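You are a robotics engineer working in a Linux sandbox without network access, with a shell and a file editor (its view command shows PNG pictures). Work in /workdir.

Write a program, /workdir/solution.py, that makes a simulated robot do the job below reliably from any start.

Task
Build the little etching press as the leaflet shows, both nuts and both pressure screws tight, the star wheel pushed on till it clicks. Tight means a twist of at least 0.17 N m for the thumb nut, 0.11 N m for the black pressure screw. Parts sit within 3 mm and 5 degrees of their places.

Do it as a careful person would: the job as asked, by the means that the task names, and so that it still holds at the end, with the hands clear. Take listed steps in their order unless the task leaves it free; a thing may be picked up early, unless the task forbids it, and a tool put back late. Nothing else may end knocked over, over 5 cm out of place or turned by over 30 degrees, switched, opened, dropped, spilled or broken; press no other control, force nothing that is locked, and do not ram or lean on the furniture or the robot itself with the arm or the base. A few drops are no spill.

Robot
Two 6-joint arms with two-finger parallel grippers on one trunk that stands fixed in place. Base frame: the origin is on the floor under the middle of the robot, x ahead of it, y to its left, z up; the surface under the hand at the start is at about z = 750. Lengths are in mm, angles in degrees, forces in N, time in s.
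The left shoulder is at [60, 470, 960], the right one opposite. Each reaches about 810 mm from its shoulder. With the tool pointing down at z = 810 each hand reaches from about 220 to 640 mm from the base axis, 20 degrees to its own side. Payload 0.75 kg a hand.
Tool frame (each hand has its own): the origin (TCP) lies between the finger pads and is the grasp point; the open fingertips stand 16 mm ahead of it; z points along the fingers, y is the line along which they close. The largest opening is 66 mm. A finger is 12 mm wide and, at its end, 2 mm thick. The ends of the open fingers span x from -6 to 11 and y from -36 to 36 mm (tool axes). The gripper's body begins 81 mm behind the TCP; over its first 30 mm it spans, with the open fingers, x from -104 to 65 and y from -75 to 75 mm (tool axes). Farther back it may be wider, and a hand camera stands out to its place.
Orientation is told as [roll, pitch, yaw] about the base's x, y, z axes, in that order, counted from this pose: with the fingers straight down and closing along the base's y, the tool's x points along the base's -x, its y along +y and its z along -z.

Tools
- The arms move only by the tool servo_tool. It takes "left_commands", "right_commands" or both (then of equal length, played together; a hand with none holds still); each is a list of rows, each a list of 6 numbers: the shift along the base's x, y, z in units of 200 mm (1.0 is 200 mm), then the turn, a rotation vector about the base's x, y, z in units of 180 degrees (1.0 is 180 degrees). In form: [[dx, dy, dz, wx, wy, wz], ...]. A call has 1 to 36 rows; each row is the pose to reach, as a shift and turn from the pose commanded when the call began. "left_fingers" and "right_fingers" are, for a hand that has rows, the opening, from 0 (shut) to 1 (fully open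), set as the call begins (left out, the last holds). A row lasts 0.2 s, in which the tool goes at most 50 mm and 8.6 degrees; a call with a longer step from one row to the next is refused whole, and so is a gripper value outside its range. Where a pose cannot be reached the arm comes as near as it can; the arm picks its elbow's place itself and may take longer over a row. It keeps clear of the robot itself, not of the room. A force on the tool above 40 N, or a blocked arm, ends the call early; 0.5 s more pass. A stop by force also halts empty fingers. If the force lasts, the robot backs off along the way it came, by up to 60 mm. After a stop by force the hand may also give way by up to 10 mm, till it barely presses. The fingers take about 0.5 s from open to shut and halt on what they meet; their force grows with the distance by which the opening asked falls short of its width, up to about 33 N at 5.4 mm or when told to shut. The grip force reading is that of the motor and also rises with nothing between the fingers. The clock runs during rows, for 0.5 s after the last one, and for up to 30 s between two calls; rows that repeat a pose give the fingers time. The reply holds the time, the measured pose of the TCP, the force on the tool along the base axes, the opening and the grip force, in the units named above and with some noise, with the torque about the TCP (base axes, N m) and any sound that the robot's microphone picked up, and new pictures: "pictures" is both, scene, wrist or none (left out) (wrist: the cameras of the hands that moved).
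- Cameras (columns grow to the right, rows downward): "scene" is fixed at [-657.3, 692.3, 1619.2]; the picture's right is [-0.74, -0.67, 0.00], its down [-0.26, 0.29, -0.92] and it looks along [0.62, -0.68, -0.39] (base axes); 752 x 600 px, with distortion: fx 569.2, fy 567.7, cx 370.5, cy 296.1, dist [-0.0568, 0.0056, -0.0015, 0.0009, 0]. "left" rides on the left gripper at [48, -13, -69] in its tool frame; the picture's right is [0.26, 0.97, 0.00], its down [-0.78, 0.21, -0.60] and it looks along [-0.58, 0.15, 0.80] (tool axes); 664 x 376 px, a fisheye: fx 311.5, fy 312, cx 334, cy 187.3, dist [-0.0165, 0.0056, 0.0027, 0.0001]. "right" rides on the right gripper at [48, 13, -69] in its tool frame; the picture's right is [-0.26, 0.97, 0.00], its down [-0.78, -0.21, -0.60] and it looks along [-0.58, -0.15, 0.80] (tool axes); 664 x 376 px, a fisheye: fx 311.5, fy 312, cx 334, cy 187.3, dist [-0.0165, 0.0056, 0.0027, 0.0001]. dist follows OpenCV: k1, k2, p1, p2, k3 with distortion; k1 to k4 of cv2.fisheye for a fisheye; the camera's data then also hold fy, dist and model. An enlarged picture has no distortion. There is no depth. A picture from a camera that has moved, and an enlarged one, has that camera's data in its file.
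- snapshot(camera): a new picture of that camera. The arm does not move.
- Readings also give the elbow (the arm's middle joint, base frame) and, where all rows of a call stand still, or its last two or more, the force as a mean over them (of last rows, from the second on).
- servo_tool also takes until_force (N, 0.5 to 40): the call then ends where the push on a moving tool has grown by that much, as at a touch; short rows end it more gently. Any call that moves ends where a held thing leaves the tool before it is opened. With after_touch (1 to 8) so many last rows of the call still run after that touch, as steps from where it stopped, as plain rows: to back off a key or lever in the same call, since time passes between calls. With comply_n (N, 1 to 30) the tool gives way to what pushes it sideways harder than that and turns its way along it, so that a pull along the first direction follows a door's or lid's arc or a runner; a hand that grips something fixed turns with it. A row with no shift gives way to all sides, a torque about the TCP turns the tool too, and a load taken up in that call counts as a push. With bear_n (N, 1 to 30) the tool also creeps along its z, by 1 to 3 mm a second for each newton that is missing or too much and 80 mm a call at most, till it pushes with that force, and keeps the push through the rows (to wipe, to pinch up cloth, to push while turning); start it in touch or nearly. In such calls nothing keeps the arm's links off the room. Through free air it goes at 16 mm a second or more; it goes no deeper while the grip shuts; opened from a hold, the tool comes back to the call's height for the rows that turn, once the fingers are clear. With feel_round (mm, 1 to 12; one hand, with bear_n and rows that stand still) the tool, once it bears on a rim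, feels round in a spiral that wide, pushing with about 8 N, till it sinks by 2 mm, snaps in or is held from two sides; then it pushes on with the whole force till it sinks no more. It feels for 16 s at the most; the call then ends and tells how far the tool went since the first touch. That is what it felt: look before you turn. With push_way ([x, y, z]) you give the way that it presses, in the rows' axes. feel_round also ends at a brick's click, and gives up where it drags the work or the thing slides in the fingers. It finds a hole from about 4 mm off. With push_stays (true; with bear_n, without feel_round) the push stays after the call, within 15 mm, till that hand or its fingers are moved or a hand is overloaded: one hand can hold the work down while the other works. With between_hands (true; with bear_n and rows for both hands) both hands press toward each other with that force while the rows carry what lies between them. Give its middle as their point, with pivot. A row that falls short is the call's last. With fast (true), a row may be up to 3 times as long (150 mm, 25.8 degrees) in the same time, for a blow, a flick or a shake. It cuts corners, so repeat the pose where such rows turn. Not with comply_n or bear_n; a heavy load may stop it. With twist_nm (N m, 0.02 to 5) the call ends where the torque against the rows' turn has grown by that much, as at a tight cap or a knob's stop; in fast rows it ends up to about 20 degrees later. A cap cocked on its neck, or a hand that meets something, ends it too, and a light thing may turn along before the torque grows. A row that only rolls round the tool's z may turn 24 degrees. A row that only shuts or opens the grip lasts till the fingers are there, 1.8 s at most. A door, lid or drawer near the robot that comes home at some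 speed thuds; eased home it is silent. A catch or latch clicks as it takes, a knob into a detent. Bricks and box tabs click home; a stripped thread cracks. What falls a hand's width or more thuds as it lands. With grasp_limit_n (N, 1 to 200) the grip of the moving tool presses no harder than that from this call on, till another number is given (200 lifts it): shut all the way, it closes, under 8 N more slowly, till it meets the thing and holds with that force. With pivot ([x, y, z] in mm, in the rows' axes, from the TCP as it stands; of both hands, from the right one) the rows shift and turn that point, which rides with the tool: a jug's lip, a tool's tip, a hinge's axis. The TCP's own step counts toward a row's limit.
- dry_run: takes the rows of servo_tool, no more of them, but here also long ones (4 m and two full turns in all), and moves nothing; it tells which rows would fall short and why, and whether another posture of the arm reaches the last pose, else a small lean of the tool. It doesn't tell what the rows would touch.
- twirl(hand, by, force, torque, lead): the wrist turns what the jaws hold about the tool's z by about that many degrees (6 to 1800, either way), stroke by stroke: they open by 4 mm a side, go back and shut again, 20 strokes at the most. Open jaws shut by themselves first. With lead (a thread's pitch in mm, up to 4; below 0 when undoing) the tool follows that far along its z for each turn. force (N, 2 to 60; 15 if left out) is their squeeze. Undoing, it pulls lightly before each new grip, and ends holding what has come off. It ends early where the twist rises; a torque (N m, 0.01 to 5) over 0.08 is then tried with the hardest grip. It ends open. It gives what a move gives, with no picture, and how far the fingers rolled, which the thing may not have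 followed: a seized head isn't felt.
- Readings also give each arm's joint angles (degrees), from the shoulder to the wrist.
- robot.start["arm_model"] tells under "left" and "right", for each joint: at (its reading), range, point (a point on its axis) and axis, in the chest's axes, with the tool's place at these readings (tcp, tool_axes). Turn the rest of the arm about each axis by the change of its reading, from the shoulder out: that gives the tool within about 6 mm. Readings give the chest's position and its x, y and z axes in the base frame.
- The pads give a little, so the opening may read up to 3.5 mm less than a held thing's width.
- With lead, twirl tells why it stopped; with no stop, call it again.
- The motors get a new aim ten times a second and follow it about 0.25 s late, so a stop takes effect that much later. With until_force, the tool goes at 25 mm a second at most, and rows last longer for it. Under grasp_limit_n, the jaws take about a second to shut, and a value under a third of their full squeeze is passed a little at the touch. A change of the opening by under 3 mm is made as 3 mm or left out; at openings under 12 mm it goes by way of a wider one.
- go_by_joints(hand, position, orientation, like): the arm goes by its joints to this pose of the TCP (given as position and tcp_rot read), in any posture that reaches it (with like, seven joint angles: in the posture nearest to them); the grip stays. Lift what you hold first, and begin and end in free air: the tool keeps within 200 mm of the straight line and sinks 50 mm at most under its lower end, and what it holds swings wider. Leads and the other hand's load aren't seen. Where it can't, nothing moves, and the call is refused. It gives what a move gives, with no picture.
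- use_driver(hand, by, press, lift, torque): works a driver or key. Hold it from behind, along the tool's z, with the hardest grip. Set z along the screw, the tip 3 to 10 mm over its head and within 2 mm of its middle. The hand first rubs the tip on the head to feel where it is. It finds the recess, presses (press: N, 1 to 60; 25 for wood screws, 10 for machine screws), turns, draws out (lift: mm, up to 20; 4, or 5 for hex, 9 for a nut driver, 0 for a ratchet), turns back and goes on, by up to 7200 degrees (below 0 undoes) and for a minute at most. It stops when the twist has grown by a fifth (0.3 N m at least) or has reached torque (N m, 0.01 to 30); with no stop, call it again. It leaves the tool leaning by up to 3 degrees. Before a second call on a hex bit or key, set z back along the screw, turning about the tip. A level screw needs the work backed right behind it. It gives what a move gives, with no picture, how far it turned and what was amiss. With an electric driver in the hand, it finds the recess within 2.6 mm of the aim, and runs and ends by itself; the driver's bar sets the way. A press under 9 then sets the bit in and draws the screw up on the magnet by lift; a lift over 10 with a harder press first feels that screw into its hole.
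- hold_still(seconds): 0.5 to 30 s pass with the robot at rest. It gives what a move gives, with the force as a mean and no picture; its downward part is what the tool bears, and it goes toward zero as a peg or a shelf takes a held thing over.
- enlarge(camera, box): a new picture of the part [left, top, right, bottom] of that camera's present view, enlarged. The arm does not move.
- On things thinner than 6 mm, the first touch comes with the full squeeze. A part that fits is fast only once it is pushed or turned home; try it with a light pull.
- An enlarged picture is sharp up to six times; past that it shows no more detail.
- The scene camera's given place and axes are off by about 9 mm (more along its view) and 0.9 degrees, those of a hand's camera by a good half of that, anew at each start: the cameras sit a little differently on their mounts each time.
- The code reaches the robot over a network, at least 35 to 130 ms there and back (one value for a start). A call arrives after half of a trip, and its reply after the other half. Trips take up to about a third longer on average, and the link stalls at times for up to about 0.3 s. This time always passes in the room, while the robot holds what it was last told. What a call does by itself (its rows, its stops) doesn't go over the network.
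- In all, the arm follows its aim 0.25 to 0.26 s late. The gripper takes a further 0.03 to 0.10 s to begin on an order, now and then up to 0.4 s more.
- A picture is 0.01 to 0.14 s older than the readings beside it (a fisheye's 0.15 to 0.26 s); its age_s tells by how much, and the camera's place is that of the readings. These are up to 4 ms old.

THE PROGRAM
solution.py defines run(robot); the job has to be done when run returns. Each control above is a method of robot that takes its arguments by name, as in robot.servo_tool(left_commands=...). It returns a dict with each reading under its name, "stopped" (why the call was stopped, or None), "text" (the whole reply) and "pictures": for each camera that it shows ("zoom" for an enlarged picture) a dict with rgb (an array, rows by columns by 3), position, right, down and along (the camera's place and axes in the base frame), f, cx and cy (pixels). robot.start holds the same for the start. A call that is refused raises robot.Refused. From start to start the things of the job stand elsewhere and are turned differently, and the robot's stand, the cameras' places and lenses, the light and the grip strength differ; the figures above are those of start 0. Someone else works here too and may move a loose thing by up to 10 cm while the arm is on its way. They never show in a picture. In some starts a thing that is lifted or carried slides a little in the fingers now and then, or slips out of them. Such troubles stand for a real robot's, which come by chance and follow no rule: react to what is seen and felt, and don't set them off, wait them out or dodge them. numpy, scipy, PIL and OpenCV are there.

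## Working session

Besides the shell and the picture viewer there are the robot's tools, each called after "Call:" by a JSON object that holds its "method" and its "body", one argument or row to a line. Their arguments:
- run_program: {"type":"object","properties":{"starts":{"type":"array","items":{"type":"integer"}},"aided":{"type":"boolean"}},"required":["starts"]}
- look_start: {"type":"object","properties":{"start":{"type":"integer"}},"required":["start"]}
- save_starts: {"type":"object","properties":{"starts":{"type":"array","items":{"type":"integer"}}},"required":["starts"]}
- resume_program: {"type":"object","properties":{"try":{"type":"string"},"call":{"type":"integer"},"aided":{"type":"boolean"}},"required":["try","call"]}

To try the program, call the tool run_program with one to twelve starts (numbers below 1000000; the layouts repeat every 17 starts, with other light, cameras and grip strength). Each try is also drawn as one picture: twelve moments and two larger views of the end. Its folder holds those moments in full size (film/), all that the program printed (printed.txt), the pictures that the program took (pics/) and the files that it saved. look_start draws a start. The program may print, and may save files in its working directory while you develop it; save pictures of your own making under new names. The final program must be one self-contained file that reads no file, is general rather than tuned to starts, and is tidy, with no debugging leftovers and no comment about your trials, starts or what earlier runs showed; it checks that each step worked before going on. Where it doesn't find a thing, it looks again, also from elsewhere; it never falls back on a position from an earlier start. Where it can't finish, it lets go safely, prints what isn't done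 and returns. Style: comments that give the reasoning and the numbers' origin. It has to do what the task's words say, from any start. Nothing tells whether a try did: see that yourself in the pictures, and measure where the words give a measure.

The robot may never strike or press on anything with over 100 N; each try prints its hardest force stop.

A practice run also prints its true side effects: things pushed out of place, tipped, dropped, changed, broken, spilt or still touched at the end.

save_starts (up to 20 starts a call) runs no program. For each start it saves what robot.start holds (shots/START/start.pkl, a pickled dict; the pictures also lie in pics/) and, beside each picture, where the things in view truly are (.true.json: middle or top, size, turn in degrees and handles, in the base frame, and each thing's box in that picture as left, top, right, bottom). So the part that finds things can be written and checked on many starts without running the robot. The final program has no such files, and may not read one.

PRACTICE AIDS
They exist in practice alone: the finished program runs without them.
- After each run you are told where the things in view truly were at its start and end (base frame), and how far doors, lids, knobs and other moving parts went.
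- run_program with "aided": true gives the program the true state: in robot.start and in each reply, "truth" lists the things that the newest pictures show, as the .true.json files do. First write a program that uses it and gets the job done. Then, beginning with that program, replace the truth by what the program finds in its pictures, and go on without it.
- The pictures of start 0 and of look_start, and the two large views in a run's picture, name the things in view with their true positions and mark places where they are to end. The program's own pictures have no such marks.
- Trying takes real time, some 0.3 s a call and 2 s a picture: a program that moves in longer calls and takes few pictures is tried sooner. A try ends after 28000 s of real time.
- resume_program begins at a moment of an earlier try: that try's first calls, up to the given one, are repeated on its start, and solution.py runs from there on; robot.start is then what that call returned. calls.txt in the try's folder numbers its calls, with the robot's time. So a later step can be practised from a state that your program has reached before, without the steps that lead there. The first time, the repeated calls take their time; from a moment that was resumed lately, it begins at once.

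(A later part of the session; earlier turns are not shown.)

```bash
cd /workdir; ls; ls dev src; wc -l src/*; cat src/87_star.py
```

```text
dev
pics
runs
shots
solution.py
src
src_042
src_044
src_047
start0
dev:
__pycache__
build.py
c1.py
c2.py
core.py
devaid.py
dl.py
dv.py
ed.py
err7left.pkl
err7right.pkl
ex.py
f1.py
f2.py
g1.py
g2.py
g3.py
k1.pkl
k1.py
k2.pkl
k2.py
k3.py
kin.py
kin0.py
km.py
lib.py
lint.py
mos.py
n1.py
n10.py
n2.py
n3.py
n4.py
n5.py
n6.py
n7.py
n8.py
n9.py
p1.py
p2.py
p3.py
p4.py
pl.pkl
pl1.py
pl2.py
pl3.py
pl4.py
pl5.py
pl6.py
pl7.py
plot.py
q1.py
s1.py
s2.py
s2b.py
s3.py
s4.py
sim.py
sim0.py
sim2.py
t1.py
t2.py
truth.py
v1.py
x_cal.py
x_fine.py
x_idle.py
x_job.py
x_noise.py
x_nut.py
x_play.py
x_play2.py
x_reach.py
x_star.py
x_stiff.py
x_survey.py
x_watch.py

src:
05_dev.py
10_geometry.py
20_pictures.py
30_models.py
40_arm.py
50_site.py
55_bearings.py
60_search.py
70_plan.py
80_handling.py
85_threads.py
87_star.py
90_job.py
    11 src/05_dev.py
   189 src/10_geometry.py
   237 src/20_pictures.py
   232 src/30_models.py
   280 src/40_arm.py
   174 src/50_site.py
    84 src/55_bearings.py
   289 src/60_search.py
   148 src/70_plan.py
   348 src/80_handling.py
   129 src/85_threads.py
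   112 src/87_star.py
   185 src/90_job.py
  2418 total


# ---------------------------------------------------------------------------------------------
# The star wheel. It slides onto its shaft freely, up to a detent 2 mm short of home. Any sideways
# force jams it, and the arm cannot push much over 17 N straight ahead; so it is rocked over the
# detent under a straight push, as one walks a tight knob onto its spindle.
# ---------------------------------------------------------------------------------------------
def hold_down(bench, arm, site):
    """Presses the frame onto the board, with the shut fingers on the crosshead, if there is room."""
    x, y, spin, lean, roll = np.random.default_rng(0).uniform([-14, -18, -180, 0, -180], [10, 18, 180, 62, 180], (6000, 5)).T
    tools = bench.frame @ pose(np.c_[x, y, 113 + 0 * x]) @ turn(Z, spin) @ turn(Y, lean) @ turn(Z, roll) @ DOWN @ pose(-FINGERTIP)
    costs = (lean / 40) ** 2 + abs(tools[:, 2, 1])
    arm.set_fingers(0, grasp_limit_n=10)
    for up in (6, 30):
        costs += strain(arm.joints(pose(up * Z) @ tools))
        ok = np.isfinite(costs)
        costs[ok] += np.where(site.room(arm, pose(up * Z) @ tools[ok], 14) > 0, 0, np.inf)
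    note('hold', np.isfinite(costs).sum(), costs.min(), lean[costs.argmin()])  # DEV
    for i in np.argsort(costs)[:8]:
        if np.isfinite(costs[i]) and travel(arm, site, arm.joints(pose(30 * Z) @ tools[i])):
            arm.glide(pose(8 * Z) @ tools[i])
            for force in (0, 6, 14, 22):
                arm.glide(tools[i], 3, learn=0, push=-force * Z)
            return True
    return False


def ease_off(arm, site):
    """Ends the hold by steps. Where the other arm has been blocked, the push may be gone already, and
    the hand then rises from the first step on."""
    here = arm.tool()
    for force, up in ((14, 0), (6, 0), (0, 0), (0, 30)):
        arm.glide(pose(up * Z) @ here, learn=0, push=-force * Z)
        if (arm.tool() - here)[2, 3] > up + 12:
            arm.forget_aim()
            break
    park(arm, site)


def firmest(arm, way, most):
    """The greatest straight push up to `most` N: the arm counts as blocked when it is 80 mm off its aim."""
    here = arm.shoulder @ forward(arm.q)
    return next(f for f in range(most, 0, -1) if length((arm.aims(arm.q[None], -f * way)[0][0] - here)[:3, 3]) < 71 - most / 10)


def rock(arm, goal, way, force, degrees):
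    """Pushes the star wheel and swings its hub twice round a cone about the middle of its bore."""
    out, phase = gap(arm, goal, way) - 1, np.linspace(0, 1, 30)
    for share in (.5, 1):
        bring(arm, goal, out, way, rest=1, push=-share * force * way)
    tilts = degrees * np.minimum(1, 6 * np.minimum(phase, 1 - phase))[:, None] * at(turn(Z, 720 * phase), X)
    hubs = pose(out * way) @ goal @ pose(8 * Z) @ step(np.c_[0 * tilts, tilts]) @ pose(-8 * Z)
    arm.trace(hubs @ inv(arm.held.grip), learn=0, push=-force * way)
    note('    rocked', force, degrees, gap(arm, goal, way), arm.heard, arm.width, np.array(arm.reply[arm.name + '_wrist_force']))  # DEV
    bring(arm, goal, gap(arm, goal, way), way)


def slide_on(arm, goal, entry, way):
    """Slides the hub onto the shaft in steps of 3 mm; where it catches, it feels round and then rocks."""
    come_near(arm, goal, entry, way)
    bring(arm, goal, entry - 4, way)
    halts = 0
    while gap(arm, goal, way) > 2.5:
        out = gap(arm, goal, way)
        bring(arm, goal, out - 3, way, push=-(1 + halts / 2) * way)
        if gap(arm, goal, way) > out - .7:
            halts += 1
            if out < 5:
                return
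            if halts > 7:
                raise Trouble('the star wheel does not go onto its shaft')
            if halts in (2, 4):
                feel_round(arm, goal, out - 6, way)
            elif halts > 4:
                rock(arm, goal, way, 5, 2)


def push_on(bench, arm, places, goal, entry):
    """Pushes the star wheel on till it clicks. Past 16 N the frame would slide or tip, so for a harder
    push the other hand holds it down."""
    part, way = arm.held, places.way
    other = bench.arms[arm is bench.arms[0]]
    try:
        slide_on(arm, goal, entry, way)
        inspect(bench, arm)
        if gap(arm, goal, way) > 6:
            raise Trouble('the star wheel has slid in the fingers instead of going on')
    except Trouble:
        bring(arm, goal, entry + 14, way, rest=4)
        raise
    site = bench.site(also=[(HAND, arm.tool()), (STAR.shape, part.T)])
    arm.heard, holding = '', False
    for n, degrees in enumerate((2.5, 2.5, 4, 2.5, 4, 4, 6, 6, 8, 8)):
        stopped = False
        try:
            holding = holding or n > 2 and hold_down(bench, other, site)
            rock(arm, goal, way, firmest(arm, way, 28 if holding else 16), degrees)
            inspect(bench, arm)
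        except Trouble as trouble:
            note('TROUBLE', trouble)  # DEV
            bring(arm, goal, gap(arm, goal, way), way)
            stopped = True
        part.clicked = 'snap' in arm.heard or 'click' in arm.heard
        if holding and (stopped or part.clicked or n == 9):
            ease_off(other, site)
            holding = False
        if part.clicked:
            break
    part.T, part.seated = arm.tool() @ part.grip, True
    let_go(arm, part.width)
    locate(bench, arm, part, 2)
    return True
```

```bash
cd /workdir; cat src/90_job.py; cat src/30_models.py
```

```text
# ---------------------------------------------------------------------------------------------
# The job, in the leaflet's order. Heights follow from the models: the slots' floor is at 12 and
# their mouth at 105, the V of a block holds a bearing 16 over its foot, and so on upward.
# ---------------------------------------------------------------------------------------------
def seat(x, y, z, entry, R=SAME, slide=0, **details):
    """Where the hand cannot follow a part to the bottom of its slot, the part may slide the last
    `slide` mm by itself; the less the better. In the slot's very mouth it may also be a little askew,
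    which lends the arm a centimetre of reach."""
    home = pose((x, y, z)) @ R
    choices = [(h, 0, 0) for h in np.linspace(slide, 0, int(slide / 2) + 1)]
    if slide > max(entry - 10, 10):
        choices += grid(np.arange(slide, slide - 7, -2), [-3, 0, 3], [-1.2, 0, 1.2])
    h, roll, yaw = np.array(choices, float).T
    poses = pose(np.outer(h, Z) + (x, y, z)) @ turn(X, roll) @ turn(Z, yaw) @ R
    return Places(poses, entry - h, h / 8 + abs(roll) / 4 + abs(yaw), home=home, **details)


BED_HEIGHT = 42.4


def built_in(bench, kind):
    return next(p for p in bench.parts if p.kind is kind and p.seated)


def gauge(bench, part):
    """How far the bed or felt is off the frame's middle: x, y and yaw. One of its ends has to show, and
    the frame is sighted from the same place, so that the arm's own errors drop out."""
    arm, tried = min(bench.arms, key=lambda arm: length(arm.tool()[:3, 3] - part.middle())), []
    for _ in range(5):
        if length(arm.camera()[:3, 3] - part.middle()) < 300 and bench.track_frame(arm, insist=True) \
                and locate(bench, arm, part, 2) and end_score(part.kind.shape, part.fit) > .5:
            x, y, *_, yaw = as_step(inv(bench.frame) @ part.T)
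            note('  gauge', part.kind.name, x, y, (yaw + 90) % 180 - 90)  # DEV
            return np.array([x, y, (yaw + 90) % 180 - 90])
        tried.append(arm.camera()[:3, 3])
        view(bench, arm, part, tried)
    raise Trouble(f'the {part.kind.name} cannot be made out')


def shift(bench, part, by):
    """Takes the bed or felt near one end, where the posts leave room for the fingers, and moves it by x, y
    and yaw. The bed rolls; the felt is lifted a little, as it would drag the bed along."""
    kind, width = part.kind, part.kind.widths[0]
    goal = bench.frame @ pose((*by[:2], 2.5 * (kind is FELT))) @ inv(bench.frame) @ part.T @ turn(Z, by[2])
    ends = (43, 48) if kind is FELT else (60, 70, 80)
    grips = pinches(grid([0], np.outer(ends, [-1, 1]).ravel(), [4.5]), X, FROM_ABOVE, 1.5)
    if kind is FELT:        # the fingers' lowest corner stays 2 mm over the bed, which is wider
        grips = pose(np.outer(2 - at(grips, TIP_SKIN)[..., 2].min(1), Z)) @ grips
    site, places = bench.site(part), Places([part.T, goal], entry=0)
    costs = np.array([rate(bench, arm, site, SAME[None], places, grips, np.full(len(grips), width))[0].sum(0)
                      for arm in bench.arms]) + at(grips, FINGERTIP)[:, 2]      # the deeper the grip, the surer
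    if not np.isfinite(costs.min()):
        raise Trouble(f'no hand has room to shift the {kind.name}')
    i, j = np.unravel_index(costs.argmin(), costs.shape)
    arm, before = bench.arms[i], part.T
    bench.trying = arm, part.T @ grips[j]
    grasp(bench, arm, part, grips[j], width)
    try:
        if kind is FELT:
            bring(arm, arm.tool() @ part.grip, 4, Z, .3)
        for _ in range(2 * (length((goal - part.T)[:3, 3]) > 8)):
            here = arm.tool() @ part.grip
            bring(arm, here @ step(.7 * as_step(inv(here) @ goal)), 0, Z, .3)
        settle(arm, goal)
    finally:
        part.T = levelled(arm.tool() @ part.grip, part.level)
        for felt in [p for p in bench.of(FELT) if p.seated and kind is BED]:
            felt.T = part.T @ inv(before) @ felt.T
        let_go(arm, width)
    bench.trying = None


def centre(bench, kinds, mm, degrees):
    """The bed rolls freely and has 4 mm of room to each side, and nothing guides the felt. This looks
    whether they are that near to the middle; if not, it shifts the first kind, on which the second
    rides. Gives how far off they are at last, in mm and degrees."""
    parts, worst = [built_in(bench, kind) for kind in kinds], (np.inf, np.inf)
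    for tries in range(6):
        try:
            offs = np.array([gauge(bench, part) for part in parts])
            worst, mean = (length(offs[:, :2]).max(), abs(offs[:, 2]).max()), offs.mean(0)
            if np.less(worst, (mm + .1 * tries, degrees)).all() or length(mean) < .9 or tries == 5:
                break
            shift(bench, parts[0], -mean)
        except Trouble as trouble:
            note('TROUBLE', trouble)  # DEV
            recover(bench)
    note('  centred', [k.name for k in kinds], tries, *worst)  # DEV
    return worst


def lay_bed(bench):
    """There is no room for fingers at the middle of a centred bed, so it is put down off centre."""
    install(bench, BED, [seat(0, y, BED_HEIGHT, 84, within=(9, 4)) for y in (-58, -46, 46, 58)]).level = BED_HEIGHT
    if centre(bench, [BED], 1.1, 1.5)[0] > 5:
        raise Trouble('the bed cannot be rolled to the middle')


def lay_felt(bench):
    """Laying the felt may nudge the bed, so both are looked at, and put right."""
    install(bench, FELT, [seat(0, 0, BED_HEIGHT + 9.5, 75, slide=4, within=(9, 8))]).level = BED_HEIGHT + 8
    for kinds, mm in (([BED], 1.5), ([FELT], 1.5), ([BED, FELT], 1.9)):
        centre(bench, kinds, mm, 2.5)


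def fit_star(bench):
    if not install(bench, STAR, [seat(-49.3, 0, 70.2, 20, turn(Y, -90), way=-X, push=20)], finish=push_on).clicked:
        raise Trouble('the star wheel is on its shaft, but has not been heard to click')


def check_bed(bench):
    if not np.less(centre(bench, [BED, FELT], 2.1, 4), (3, 5)).all():
        raise Trouble('the bed or the felt is off the middle')


def secure_screw(bench):
    """A screw that lies with its head on the very edge of the board rolls off at the least jolt, and the
    table ends 35 mm farther on. So it is moved to a safe place before anything else is touched."""
    def head(screw):
        return at(screw.T, 42 * Z)

    def teeters(screw):
        return head(screw)[2] > BOARD_TOP + 9 and near_edge(head(screw), 13)

    for screw in sorted(filter(teeters, bench.of(SCREW)), key=lambda screw: head(screw)[0])[:1]:
        try:
            install(bench, SCREW, [], bushes(bench), part=screw, tries=4)
        except Trouble:
            pass        # its own step looks for it again


# Of each pair the far one comes first, as the near one would be in the hand's way. A roller would run
# off the board, so the first guide may change hands in the second one's notches.
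STEPS = [('securing the screws', secure_screw),
         ('far short block', install, SHORT, [seat(CHEEK, 0, 12, 93, slide=89)]),
         ('near short block', install, SHORT, [seat(-CHEEK, 0, 12, 93, slide=89)]),
         ('lower roller', install, LOWER, [seat(0, 0, 28, 87, ON_SIDE, 40)]),
         ('right guide roller', install, GUIDE, [seat(0, -NOTCH, 35, 13, ON_SIDE, 2)], [pose((0, NOTCH, 35)) @ ON_SIDE]),
         ('left guide roller', install, GUIDE, [seat(0, NOTCH, 35, 13, ON_SIDE, 2)]),
         ('bed', lay_bed),
         ('felt', lay_felt),
         ('long-shafted roller', install, UPPER, [seat(0, 0, 70.4, 44.6, ON_SIDE, 10)]),
         ('far tall block', install, TALL, [seat(CHEEK, 0, 74.7, 30.6, slide=22)]),
         ('near tall block', install, TALL, [seat(-CHEEK, 0, 74.7, 30.6, slide=22)]),
         ('crosshead', install, CROSSHEAD, [seat(0, 0, 105, 21, slide=2)]),
         ('far thumb nut', fasten, NUT, seat(CHEEK, -STUD, 119.5, 6.5), 113, .17),
         ('near thumb nut', fasten, NUT, seat(-CHEEK, STUD, 119.5, 6.5), 113, .17),
         ('look at bed and felt', centre, [BED, FELT], 2, 3),
         ('far pressure screw', fasten, SCREW, seat(CHEEK, 0, 108, 5, within=(6, 12)), 101.8, .11),
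         ('near pressure screw', fasten, SCREW, seat(-CHEEK, 0, 108, 5, within=(6, 12)), 101.8, .11),
         ('star wheel', fit_star),
         ('last look at bed and felt', check_bed)]


def clear_off(bench):
    """Leaves the hands empty and away from the press."""
    for arm in bench.arms:
        for _ in range(3):
            try:
                if arm.held:
                    install(bench, arm.held.kind, [], part=arm.held, tries=3)
                park(arm, bench.site())
                break
            except Trouble:
                recover(bench)


def run(robot):
    bench, steps = Bench(robot), list(STEPS)
    import sys; sys.path.insert(0, '/workdir/dev'); import devaid; bench = Bench(devaid.Proxy(robot))  # DEV
    try:
        bench.get_bearings()
        bench.survey()
        note('SAVED', 0, devaid.save(bench, 's0'), [(p.kind.name, p.middle().astype(int).tolist(), round(float(p.fit.score), 2)) for p in bench.parts])  # DEV
        while steps:
            _, action, *details = steps[0]
            action(bench, *details)
            steps.pop(0)
            note('SAVED', _, len(STEPS) - len(steps), devaid.save(bench, 's%d' % (len(STEPS) - len(steps))), 't', bench.arms[0].reply['t'], bench.arms[1].reply['t'], 'MB', devaid.memory())  # DEV
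        print('The press is built.')
    except (Trouble, Hopeless) as trouble:
        print(f'Stopped, as {trouble}. Not done:', ', '.join(step[0] for step in steps))
    clear_off(bench)


# ---------------------------------------------------------------------------------------------
# The press and the hand. All sizes were measured by fitting these models to close-up pictures.
# The world's axes are those of the press frame: the origin lies in the middle of its
# underside, x runs along the rollers away from the nameplate, y along the bed, z up.
# ---------------------------------------------------------------------------------------------
CHEEK, NOTCH, STUD = 39, 72, 21     # x of the cheeks' middles; y of the guides' notches, of the studs


def plate(a, b, h, top, bottom, z=0):
    """The pieces of a plate of half sizes a and b and height h, with bevels at its top and bottom."""
    rings = [[(x * (a - c), y * (b - c), z + up) for x, y in ((-1, -1), (1, -1), (1, 1), (-1, 1))]
             for c, up in ((bottom, 0), (0, bottom), (0, h - top), (top, h))]
    return [loft(p, q) for p, q in zip(rings, rings[1:]) if p != q]


def frame_shape(more=(), pitch=2.5):
    half_cheek = [[(10.4, 8), (29, 8), (29, 105), (12.4, 105), (10.4, 103)],        # post
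                  [(29, 8), (67.7, 8), (67.7, 38.3), (66, 40), (29, 40)],           # rail
                  [(67.7, 8), (76.3, 8), (76.3, 31), (67.7, 31)],                   # under the notch
                  [(76.3, 8), (92, 8), (86, 40), (78, 40), (76.3, 38.3)]]           # end
    prisms, studs = [box(-55, 55, -95, 95, 0, 8), *more], []
    for x in (-CHEEK, CHEEK):
        prisms += [box(x - 6, x + 6, -10.4, 10.4, 8, 12)]
        prisms += [prism(np.array(o) * [side, 1], 0, x - 6, x + 6) for o in half_cheek for side in (-1, 1)]
        studs += lathe([(105, 3), (125, 3), (126, 2)], pose((x, -STUD * np.sign(x), 0)))
    label = [(-45.1, 32, 17.3), (-45.1, 64, 17.3), (-45.1, 64, 29.4), (-45.1, 32, 29.4)]
    return Shape(prisms, studs, lines=list(zip(label, np.roll(label, 1, 0))), pitch=pitch)


FRAME, CAPPED = frame_shape(), frame_shape(plate(48.1, 29, 8, 1, 0, 105), 1.5)     # the latter has its crosshead on

BOARD = (-220, 112, -410, 412)      # the kit is laid out on this board: x from, x to, y from, y to
BOARD_TOP, TABLE_TOP = -5., -15.    # the frame has 5 mm feet, and the board is 10 mm thick
SLAB = Shape([box(*BOARD, TABLE_TOP, BOARD_TOP - 1)], pitch=900)
LEAFLET = Shape([prism([(143, -15), (400, -15), (400, 330), (225, 330)], 1, -215, 215)], pitch=200)
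REACH = 680     # the hands stay this near to the frame's middle: a wall stands 725 mm to its side


def walls(y):
    return Shape([box(-600, 500, *sorted((side * y, side * 900)), 0, 2000) for side in (-1, 1)], pitch=900)


# The robot's own platform in the base frame, with the 15 mm by which its controller keeps off it.
PLATFORM = Shape([box(-200, 180, -700, 700, 700, 845)], pitch=900)


def ground(P):
    """The level under these points: the board, or the table round it."""
    x, y = P[..., 0], P[..., 1]
    return np.where((x > BOARD[0]) & (x < BOARD[1]) & (y > BOARD[2]) & (y < BOARD[3]), BOARD_TOP, TABLE_TOP)


def near_edge(P, within):
    """Whether the board's edge passes that near to the point."""
    return np.ptp(ground(P + within * np.array(grid([-1, 1], [-1, 1], [0])))) > 0


# A finger's cross sections (z, x from, x to, y from, y to), y counted from half the opening.
FINGER = [(16, -2.5, 8, 0, 1.5), (-20, -15.5, 15, 3.5, 17.6), (-42, -27, 26, 5.5, 27), (-68, -22, 22, 7, 27)]
FINGERTIP = np.array([2.5, 0, 16])


def finger_pieces(opening):
    pieces = []
    for side in (1, -1):
        rings = [[(x, side * (opening / 2 + y), z) for x, y in ((x0, y0), (x1, y0), (x1, y1), (x0, y1))]
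                 for z, x0, x1, y0, y1 in FINGER]
        pieces += [loft(a, b) for a, b in zip(rings, rings[1:])]
    return pieces


def skin(pieces, pitch):
    """Points over the sides of lofted pieces."""
    points = []
    for V, _ in pieces:
        n = len(V) // 2
        for ring in np.linspace(V[:n], V[n:], int(length(V[n:] - V[:n]).max() / pitch) + 2):
            points += [between(a, b, pitch)[1:] for a, b in zip(ring, np.roll(ring, 1, 0))]
    return np.vstack(points)


TIP_SKIN, ROOT_SKIN = skin(finger_pieces(0)[:1], 4.5), skin(finger_pieces(0)[1:3], 10)


RAIL, HOUSING, WRIST = (-22, 22, -75, 75, -95, -67), (-104, -24, -23, 23, -130, -81), (-35, 35, -35, 35, -230, -95)
HAND = Shape(finger_pieces(30) + [box(*b) for b in (RAIL, HOUSING, WRIST, (25, 70, -35, 35, -105, -50))], pitch=100)


def hand_skin(*cameras):
    """Points over the rest of the hand: the fingers' rail, the housing beside it, the camera's cube
    round each of its possible places, and the wrist."""
    boxes = [RAIL, HOUSING, np.c_[np.min(cameras, 0) - (15, 15, 20), np.max(cameras, 0) + (15, 15, 10)].ravel()]
    fronts = [grid(np.arange(x0 + 11, x1, 13), np.arange(y0 + 11, y1, 13), [z1]) for x0, x1, y0, y1, _, z1 in boxes]
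    return np.vstack([skin([box(*b) for b in boxes], 13), *fronts, skin([box(*WRIST)], 24)])


def both_fingers(points, opening):
    points = points + opening / 2 * Y
    return np.vstack([points, points * [1, -1, 1]])


def pinches(points, closing, leans, depth):
    """Tool poses in a part's axes. The fingers close along that axis and their tips pass the point by
    depth; at lean 0 they point along -z. The camera may be on either side."""
    grips = []
    for point in points:
        for lean in leans:
            for y in (closing, -closing):
                R = turn(closing, lean) @ pose(R=np.c_[np.cross(y, -Z), y, -Z])
                grips.append(pose(point) @ R @ pose(depth * Z - FINGERTIP))
    return np.array(grips)


class Kind:
    """A kind of part.

    rests: for each way it can lie, the turn from its own axes and the yaw after which that repeats;
    alike: turns that leave it as it is; holds: (width, tool poses) for each way to take it, surest first;
    colour, tinted: points within the solid that show in that colour; squeeze: the grip's limit in N;
    stand: the height and shape of what the kit holds it on; sure: the least score of a true fit;
    weight: in N, from its volume in steel, where that matters to the soft joints."""

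    def __init__(self, name, count, shape, colour, tinted, rests, alike, holds=(), squeeze=200, stand=(0, None),
                 sure=.5, weight=0.):
        self.name, self.count, self.shape = name, count, shape
        self.squeeze, self.sure, self.weight = squeeze, sure, weight
        self.colour, self.tinted, (self.raised, self.stand) = colour, np.array(tinted, float), stand
        self.alike, self.round = np.array(alike), len(alike) > 4
        self.rests = [(pose(-at(R, shape.middle) * [1, 1, 0] - at(R, shape.corners)[:, 2].min() * Z) @ R, period)
                      for R, period in rests]
        if holds:
            self.grips = np.vstack([grips for _, grips in holds])
            self.widths, self.risks = np.vstack([[(w, 1.5 * k)] * len(grips) for k, (w, grips) in enumerate(holds)]).T
            free = [not shape.holds(P, 8).any() for P in at(self.grips, hand_skin((48, 0, -69)))]
            self.grips, self.widths, self.risks = self.grips[free], self.widths[free], self.risks[free]

    def lying(self, pitch, steady=False):
        """Its poses on a level at the origin, at yaws this far apart; steady ones rest squarely."""
        return np.vstack([turn(Z, np.arange(0, period, pitch)) @ T for T, period in self.rests
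                          if not steady or abs(T[2, :3]).max() > .999])


def block_shape(flat, peak):
    """A bearing block: a core with a V seat, 20 x 12.8, between two flanges that straddle a cheek.
    Its flat end and the peaks of its V are at these heights."""
    up = np.sign(peak - flat)
    end, floor = peak - 1.7 * up, peak - 5.7 * up
    flange = [(6.4, flat + up), (7.4, flat), (9.4, flat), (9.4, end - up), (8.4, end), (7.4, end), (6.4, end - up)]
    half = [(4.3, flat), (10, flat), (10, peak), (4.3, floor)]
    return Shape([prism(np.array(flange) * [side, 1], 1, -14, 14) for side in (-1, 1)]
                 + [prism(np.array(half) * [side, 1], 0, -6.35, 6.35) for side in (-1, 1)]
                 + [box(-6.35, 6.35, -4.3, 4.3, *sorted((flat, floor)))], pitch=.8)


def roller_shape(half, shaft=None):
    """A roller along z from the profile of its half; the long shaft points to -z."""
    other = [(-z, r) for z, r in half[::-1]]
    if shaft:
        other[:2] = [(z - shaft + half[-1][0], r) for z, r in other[:2]]
    return Shape(cones=lathe(other + half), pitch=1.5)


def cradle(r):
    return 7, Shape([box(r / 2, r + 7, -r - 2, r + 2, z - 4, z + 4) for z in (-20, 20)], pitch=20)


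def plinth(a, b):
    return 9, Shape([box(4 - a, a - 4, 4 - b, b - 4, -9, 0)], pitch=20)


def star_shape():
    cones, balls = lathe([(0, 10.5), (34.6, 10.5), (36, 9.1)]), []
    for R in turn(Z, np.arange(0, 360, 90)):
        cones += lathe([(10.5, 2.5), (37, 2.5)], pose(9 * Z) @ R @ turn(Y, 90))
        balls.append((at(R, (43.3, 0, 9)), 6.4))
    return Shape(cones=cones, balls=balls, pitch=1.2)


SPINS, HALF_TURN = turn(Z, np.arange(0, 360, 15)), [SAME, turn(Z, 180)]
ON_SIDE, ON_END, UPSIDE_DOWN = turn(Y, 90), turn(X, 90), turn(X, 180)
ALL_ROUND, FROM_ABOVE, ACROSS = np.arange(-180, 180, 7.5), np.arange(-67.5, 68, 7.5), np.arange(45, 136, 7.5)
ON_FLANGE = np.arange(-56, -39, 2)      # a block taken by one flange lets the hand lean toward a far slot
ROLLER = [(26.5, 15), (28, 13.5), (28, 5), (34, 5), (34, 10), (44, 10), (44, 5), (45.2, 5), (46, 4.2)]
AXIS = grid([0], [0], [-24, -12, 0, 12, 24])
BLOCK_RESTS = [(SAME, 180), (UPSIDE_DOWN, 180), (ON_SIDE, 360), (ON_END, 360)]
BOTH_WAYS = np.vstack([SPINS, UPSIDE_DOWN @ SPINS])

SHORT = Kind('short bearing block', 2, block_shape(0, 11.7), 'brass', grid([-8, 0, 8], [-8, 0, 8], [4]), BLOCK_RESTS, HALF_TURN,
             [(18.8, pinches([(0, 0, 6)], X, ALL_ROUND, 2)), (28, pinches([(0, 0, 6)], Y, ALL_ROUND[::2], 4)),
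              (28, pinches([(-8.3, 0, 5.2)], Y, ON_FLANGE, 0))])
TALL = Kind('tall bearing block', 2, block_shape(25.7, 0), 'red', grid([-7, 7], [-8, 8], [8, 15, 22]), BLOCK_RESTS, HALF_TURN,
            [(18.8, pinches([(0, 0, 18)], X, ALL_ROUND, 2)), (28, pinches([(0, 0, 15)], Y, ALL_ROUND[::2], 6)),
             (28, pinches([(-8.3, 0, 17)], Y, ON_FLANGE, 0))])
LOWER = Kind('lower roller', 1, roller_shape(ROLLER), 'pale', AXIS, [(ON_SIDE, 180)], BOTH_WAYS,
             [(30, pinches([(0, 0, 0)], Y, ACROSS, 6))], stand=cradle(15), weight=3.6)
UPPER = Kind('long-shafted roller', 1, roller_shape(ROLLER, 67), 'pale', AXIS, [(ON_SIDE, 360)], SPINS,
             [(30, pinches([(0, 0, 0)], Y, ACROSS, 6))], stand=cradle(15), weight=3.8)
GUIDE = Kind('guide roller', 2, roller_shape([(30.1, 8), (31.6, 6.5), (31.6, 4), (44.5, 4), (45, 3.5)]),
             'pale', AXIS, [(ON_SIDE, 180)], BOTH_WAYS, [(16, pinches([(0, 0, 0)], Y, ACROSS, 4))], stand=cradle(8),
             weight=.7)
BED = Kind('bed', 1, Shape(plate(29, 100, 8, .5, .5), pitch=2), 'pale', grid([-20, 20], [-80, -40, 0, 40, 80], [7]),
           [(SAME, 180)], HALF_TURN, [(58, pinches([(0, 0, 4.5)], X, FROM_ABOVE, 1.5))], stand=plinth(29, 100),
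           sure=.65, weight=3.)
FELT = Kind('felt', 1, Shape(plate(27, 55.2, 5, .5, .5), pitch=2), 'pale', grid([-20, 20], [-45, -20, 0, 20, 45], [4]),
            [(SAME, 180)], HALF_TURN, [(54, pinches([(0, 43, 2.5)], X, FROM_ABOVE, 1.5))], squeeze=14,
            stand=plinth(27, 55), sure=.65)
CROSSHEAD = Kind('crosshead', 1,
                 Shape(plate(48.1, 29, 8, 1, 0),
                       rings=[((s * CHEEK, y, 8), r) for s in (-1, 1) for y, r in ((-s * STUD, 3.5), (0, 4.25))]),
                 'green', grid([-25, 0, 25], [-20, 0, 20], [7]), [(SAME, 180)], HALF_TURN,
                 [(58, pinches([(0, 0, 4.5)], Y, FROM_ABOVE, 1.5)), (58, pinches(grid([-20, 20], [0], [4.5]), Y, FROM_ABOVE, 1))],
                 stand=plinth(48, 29), weight=1.2)
NUT = Kind('thumb nut', 2,
           Shape(cones=lathe([(0, 7.5), (4, 7.5), (4, 12.32), (14, 12.32)]),
                 rings=[((0, 0, 0), 3.5), ((0, 0, 14), 3.5)], pitch=.8, rough=.2),
           'brass', circle(10 * Z, 8, 8)[0], [(SAME, 1), (UPSIDE_DOWN, 1), (ON_SIDE, 360)], SPINS,
           [(25, pinches([(0, 0, 9.5)], Y, ALL_ROUND[8:-7], 3)), (25, pinches([(0, 0, 6)], Y, FROM_ABOVE + 180, 1.5))],
           sure=.45)
SCREW = Kind('pressure screw', 2,
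             Shape(cones=lathe([(0, 2.5), (1.4, 3.9), (10.9, 3.9), (10.9, 6), (13.9, 6), (13.9, 4), (35.9, 4),
                                (35.9, 13.75), (47, 13.75), (49, 11.8)]), pitch=.8, rough=.2),
             'black', [*circle(42 * Z, 8, 4)[0], *grid([0], [0], [6, 12, 20, 28])],
             [(ON_SIDE, 360), (UPSIDE_DOWN, 1), (turn(Y, 74), 360)], SPINS,
             [(27.5, pinches([(0, 0, 42.5)], Y, ALL_ROUND, 3))], sure=.52)
STAR = Kind('star wheel', 1, star_shape(), 'red', circle(9 * Z, 43.3, 4)[0], [(SAME, 90)], SPINS,
            [(21, pinches([(0, 0, 26)], Y, FROM_ABOVE, 5))])
NUT.rim, SCREW.rim = 10.5, 43       # the height at which the fingers turn them
BUSH = Kind('wooden bush', 2, Shape(cones=lathe([(0, 13), (16, 13)]), rings=[((0, 0, 16), 4.5)], pitch=.8),
            'wood', circle(14 * Z, 9, 8)[0], [(SAME, 1)], SPINS)
KINDS = [UPPER, LOWER, GUIDE, BED, FELT, CROSSHEAD, STAR, SCREW, TALL, NUT, SHORT, BUSH]
```

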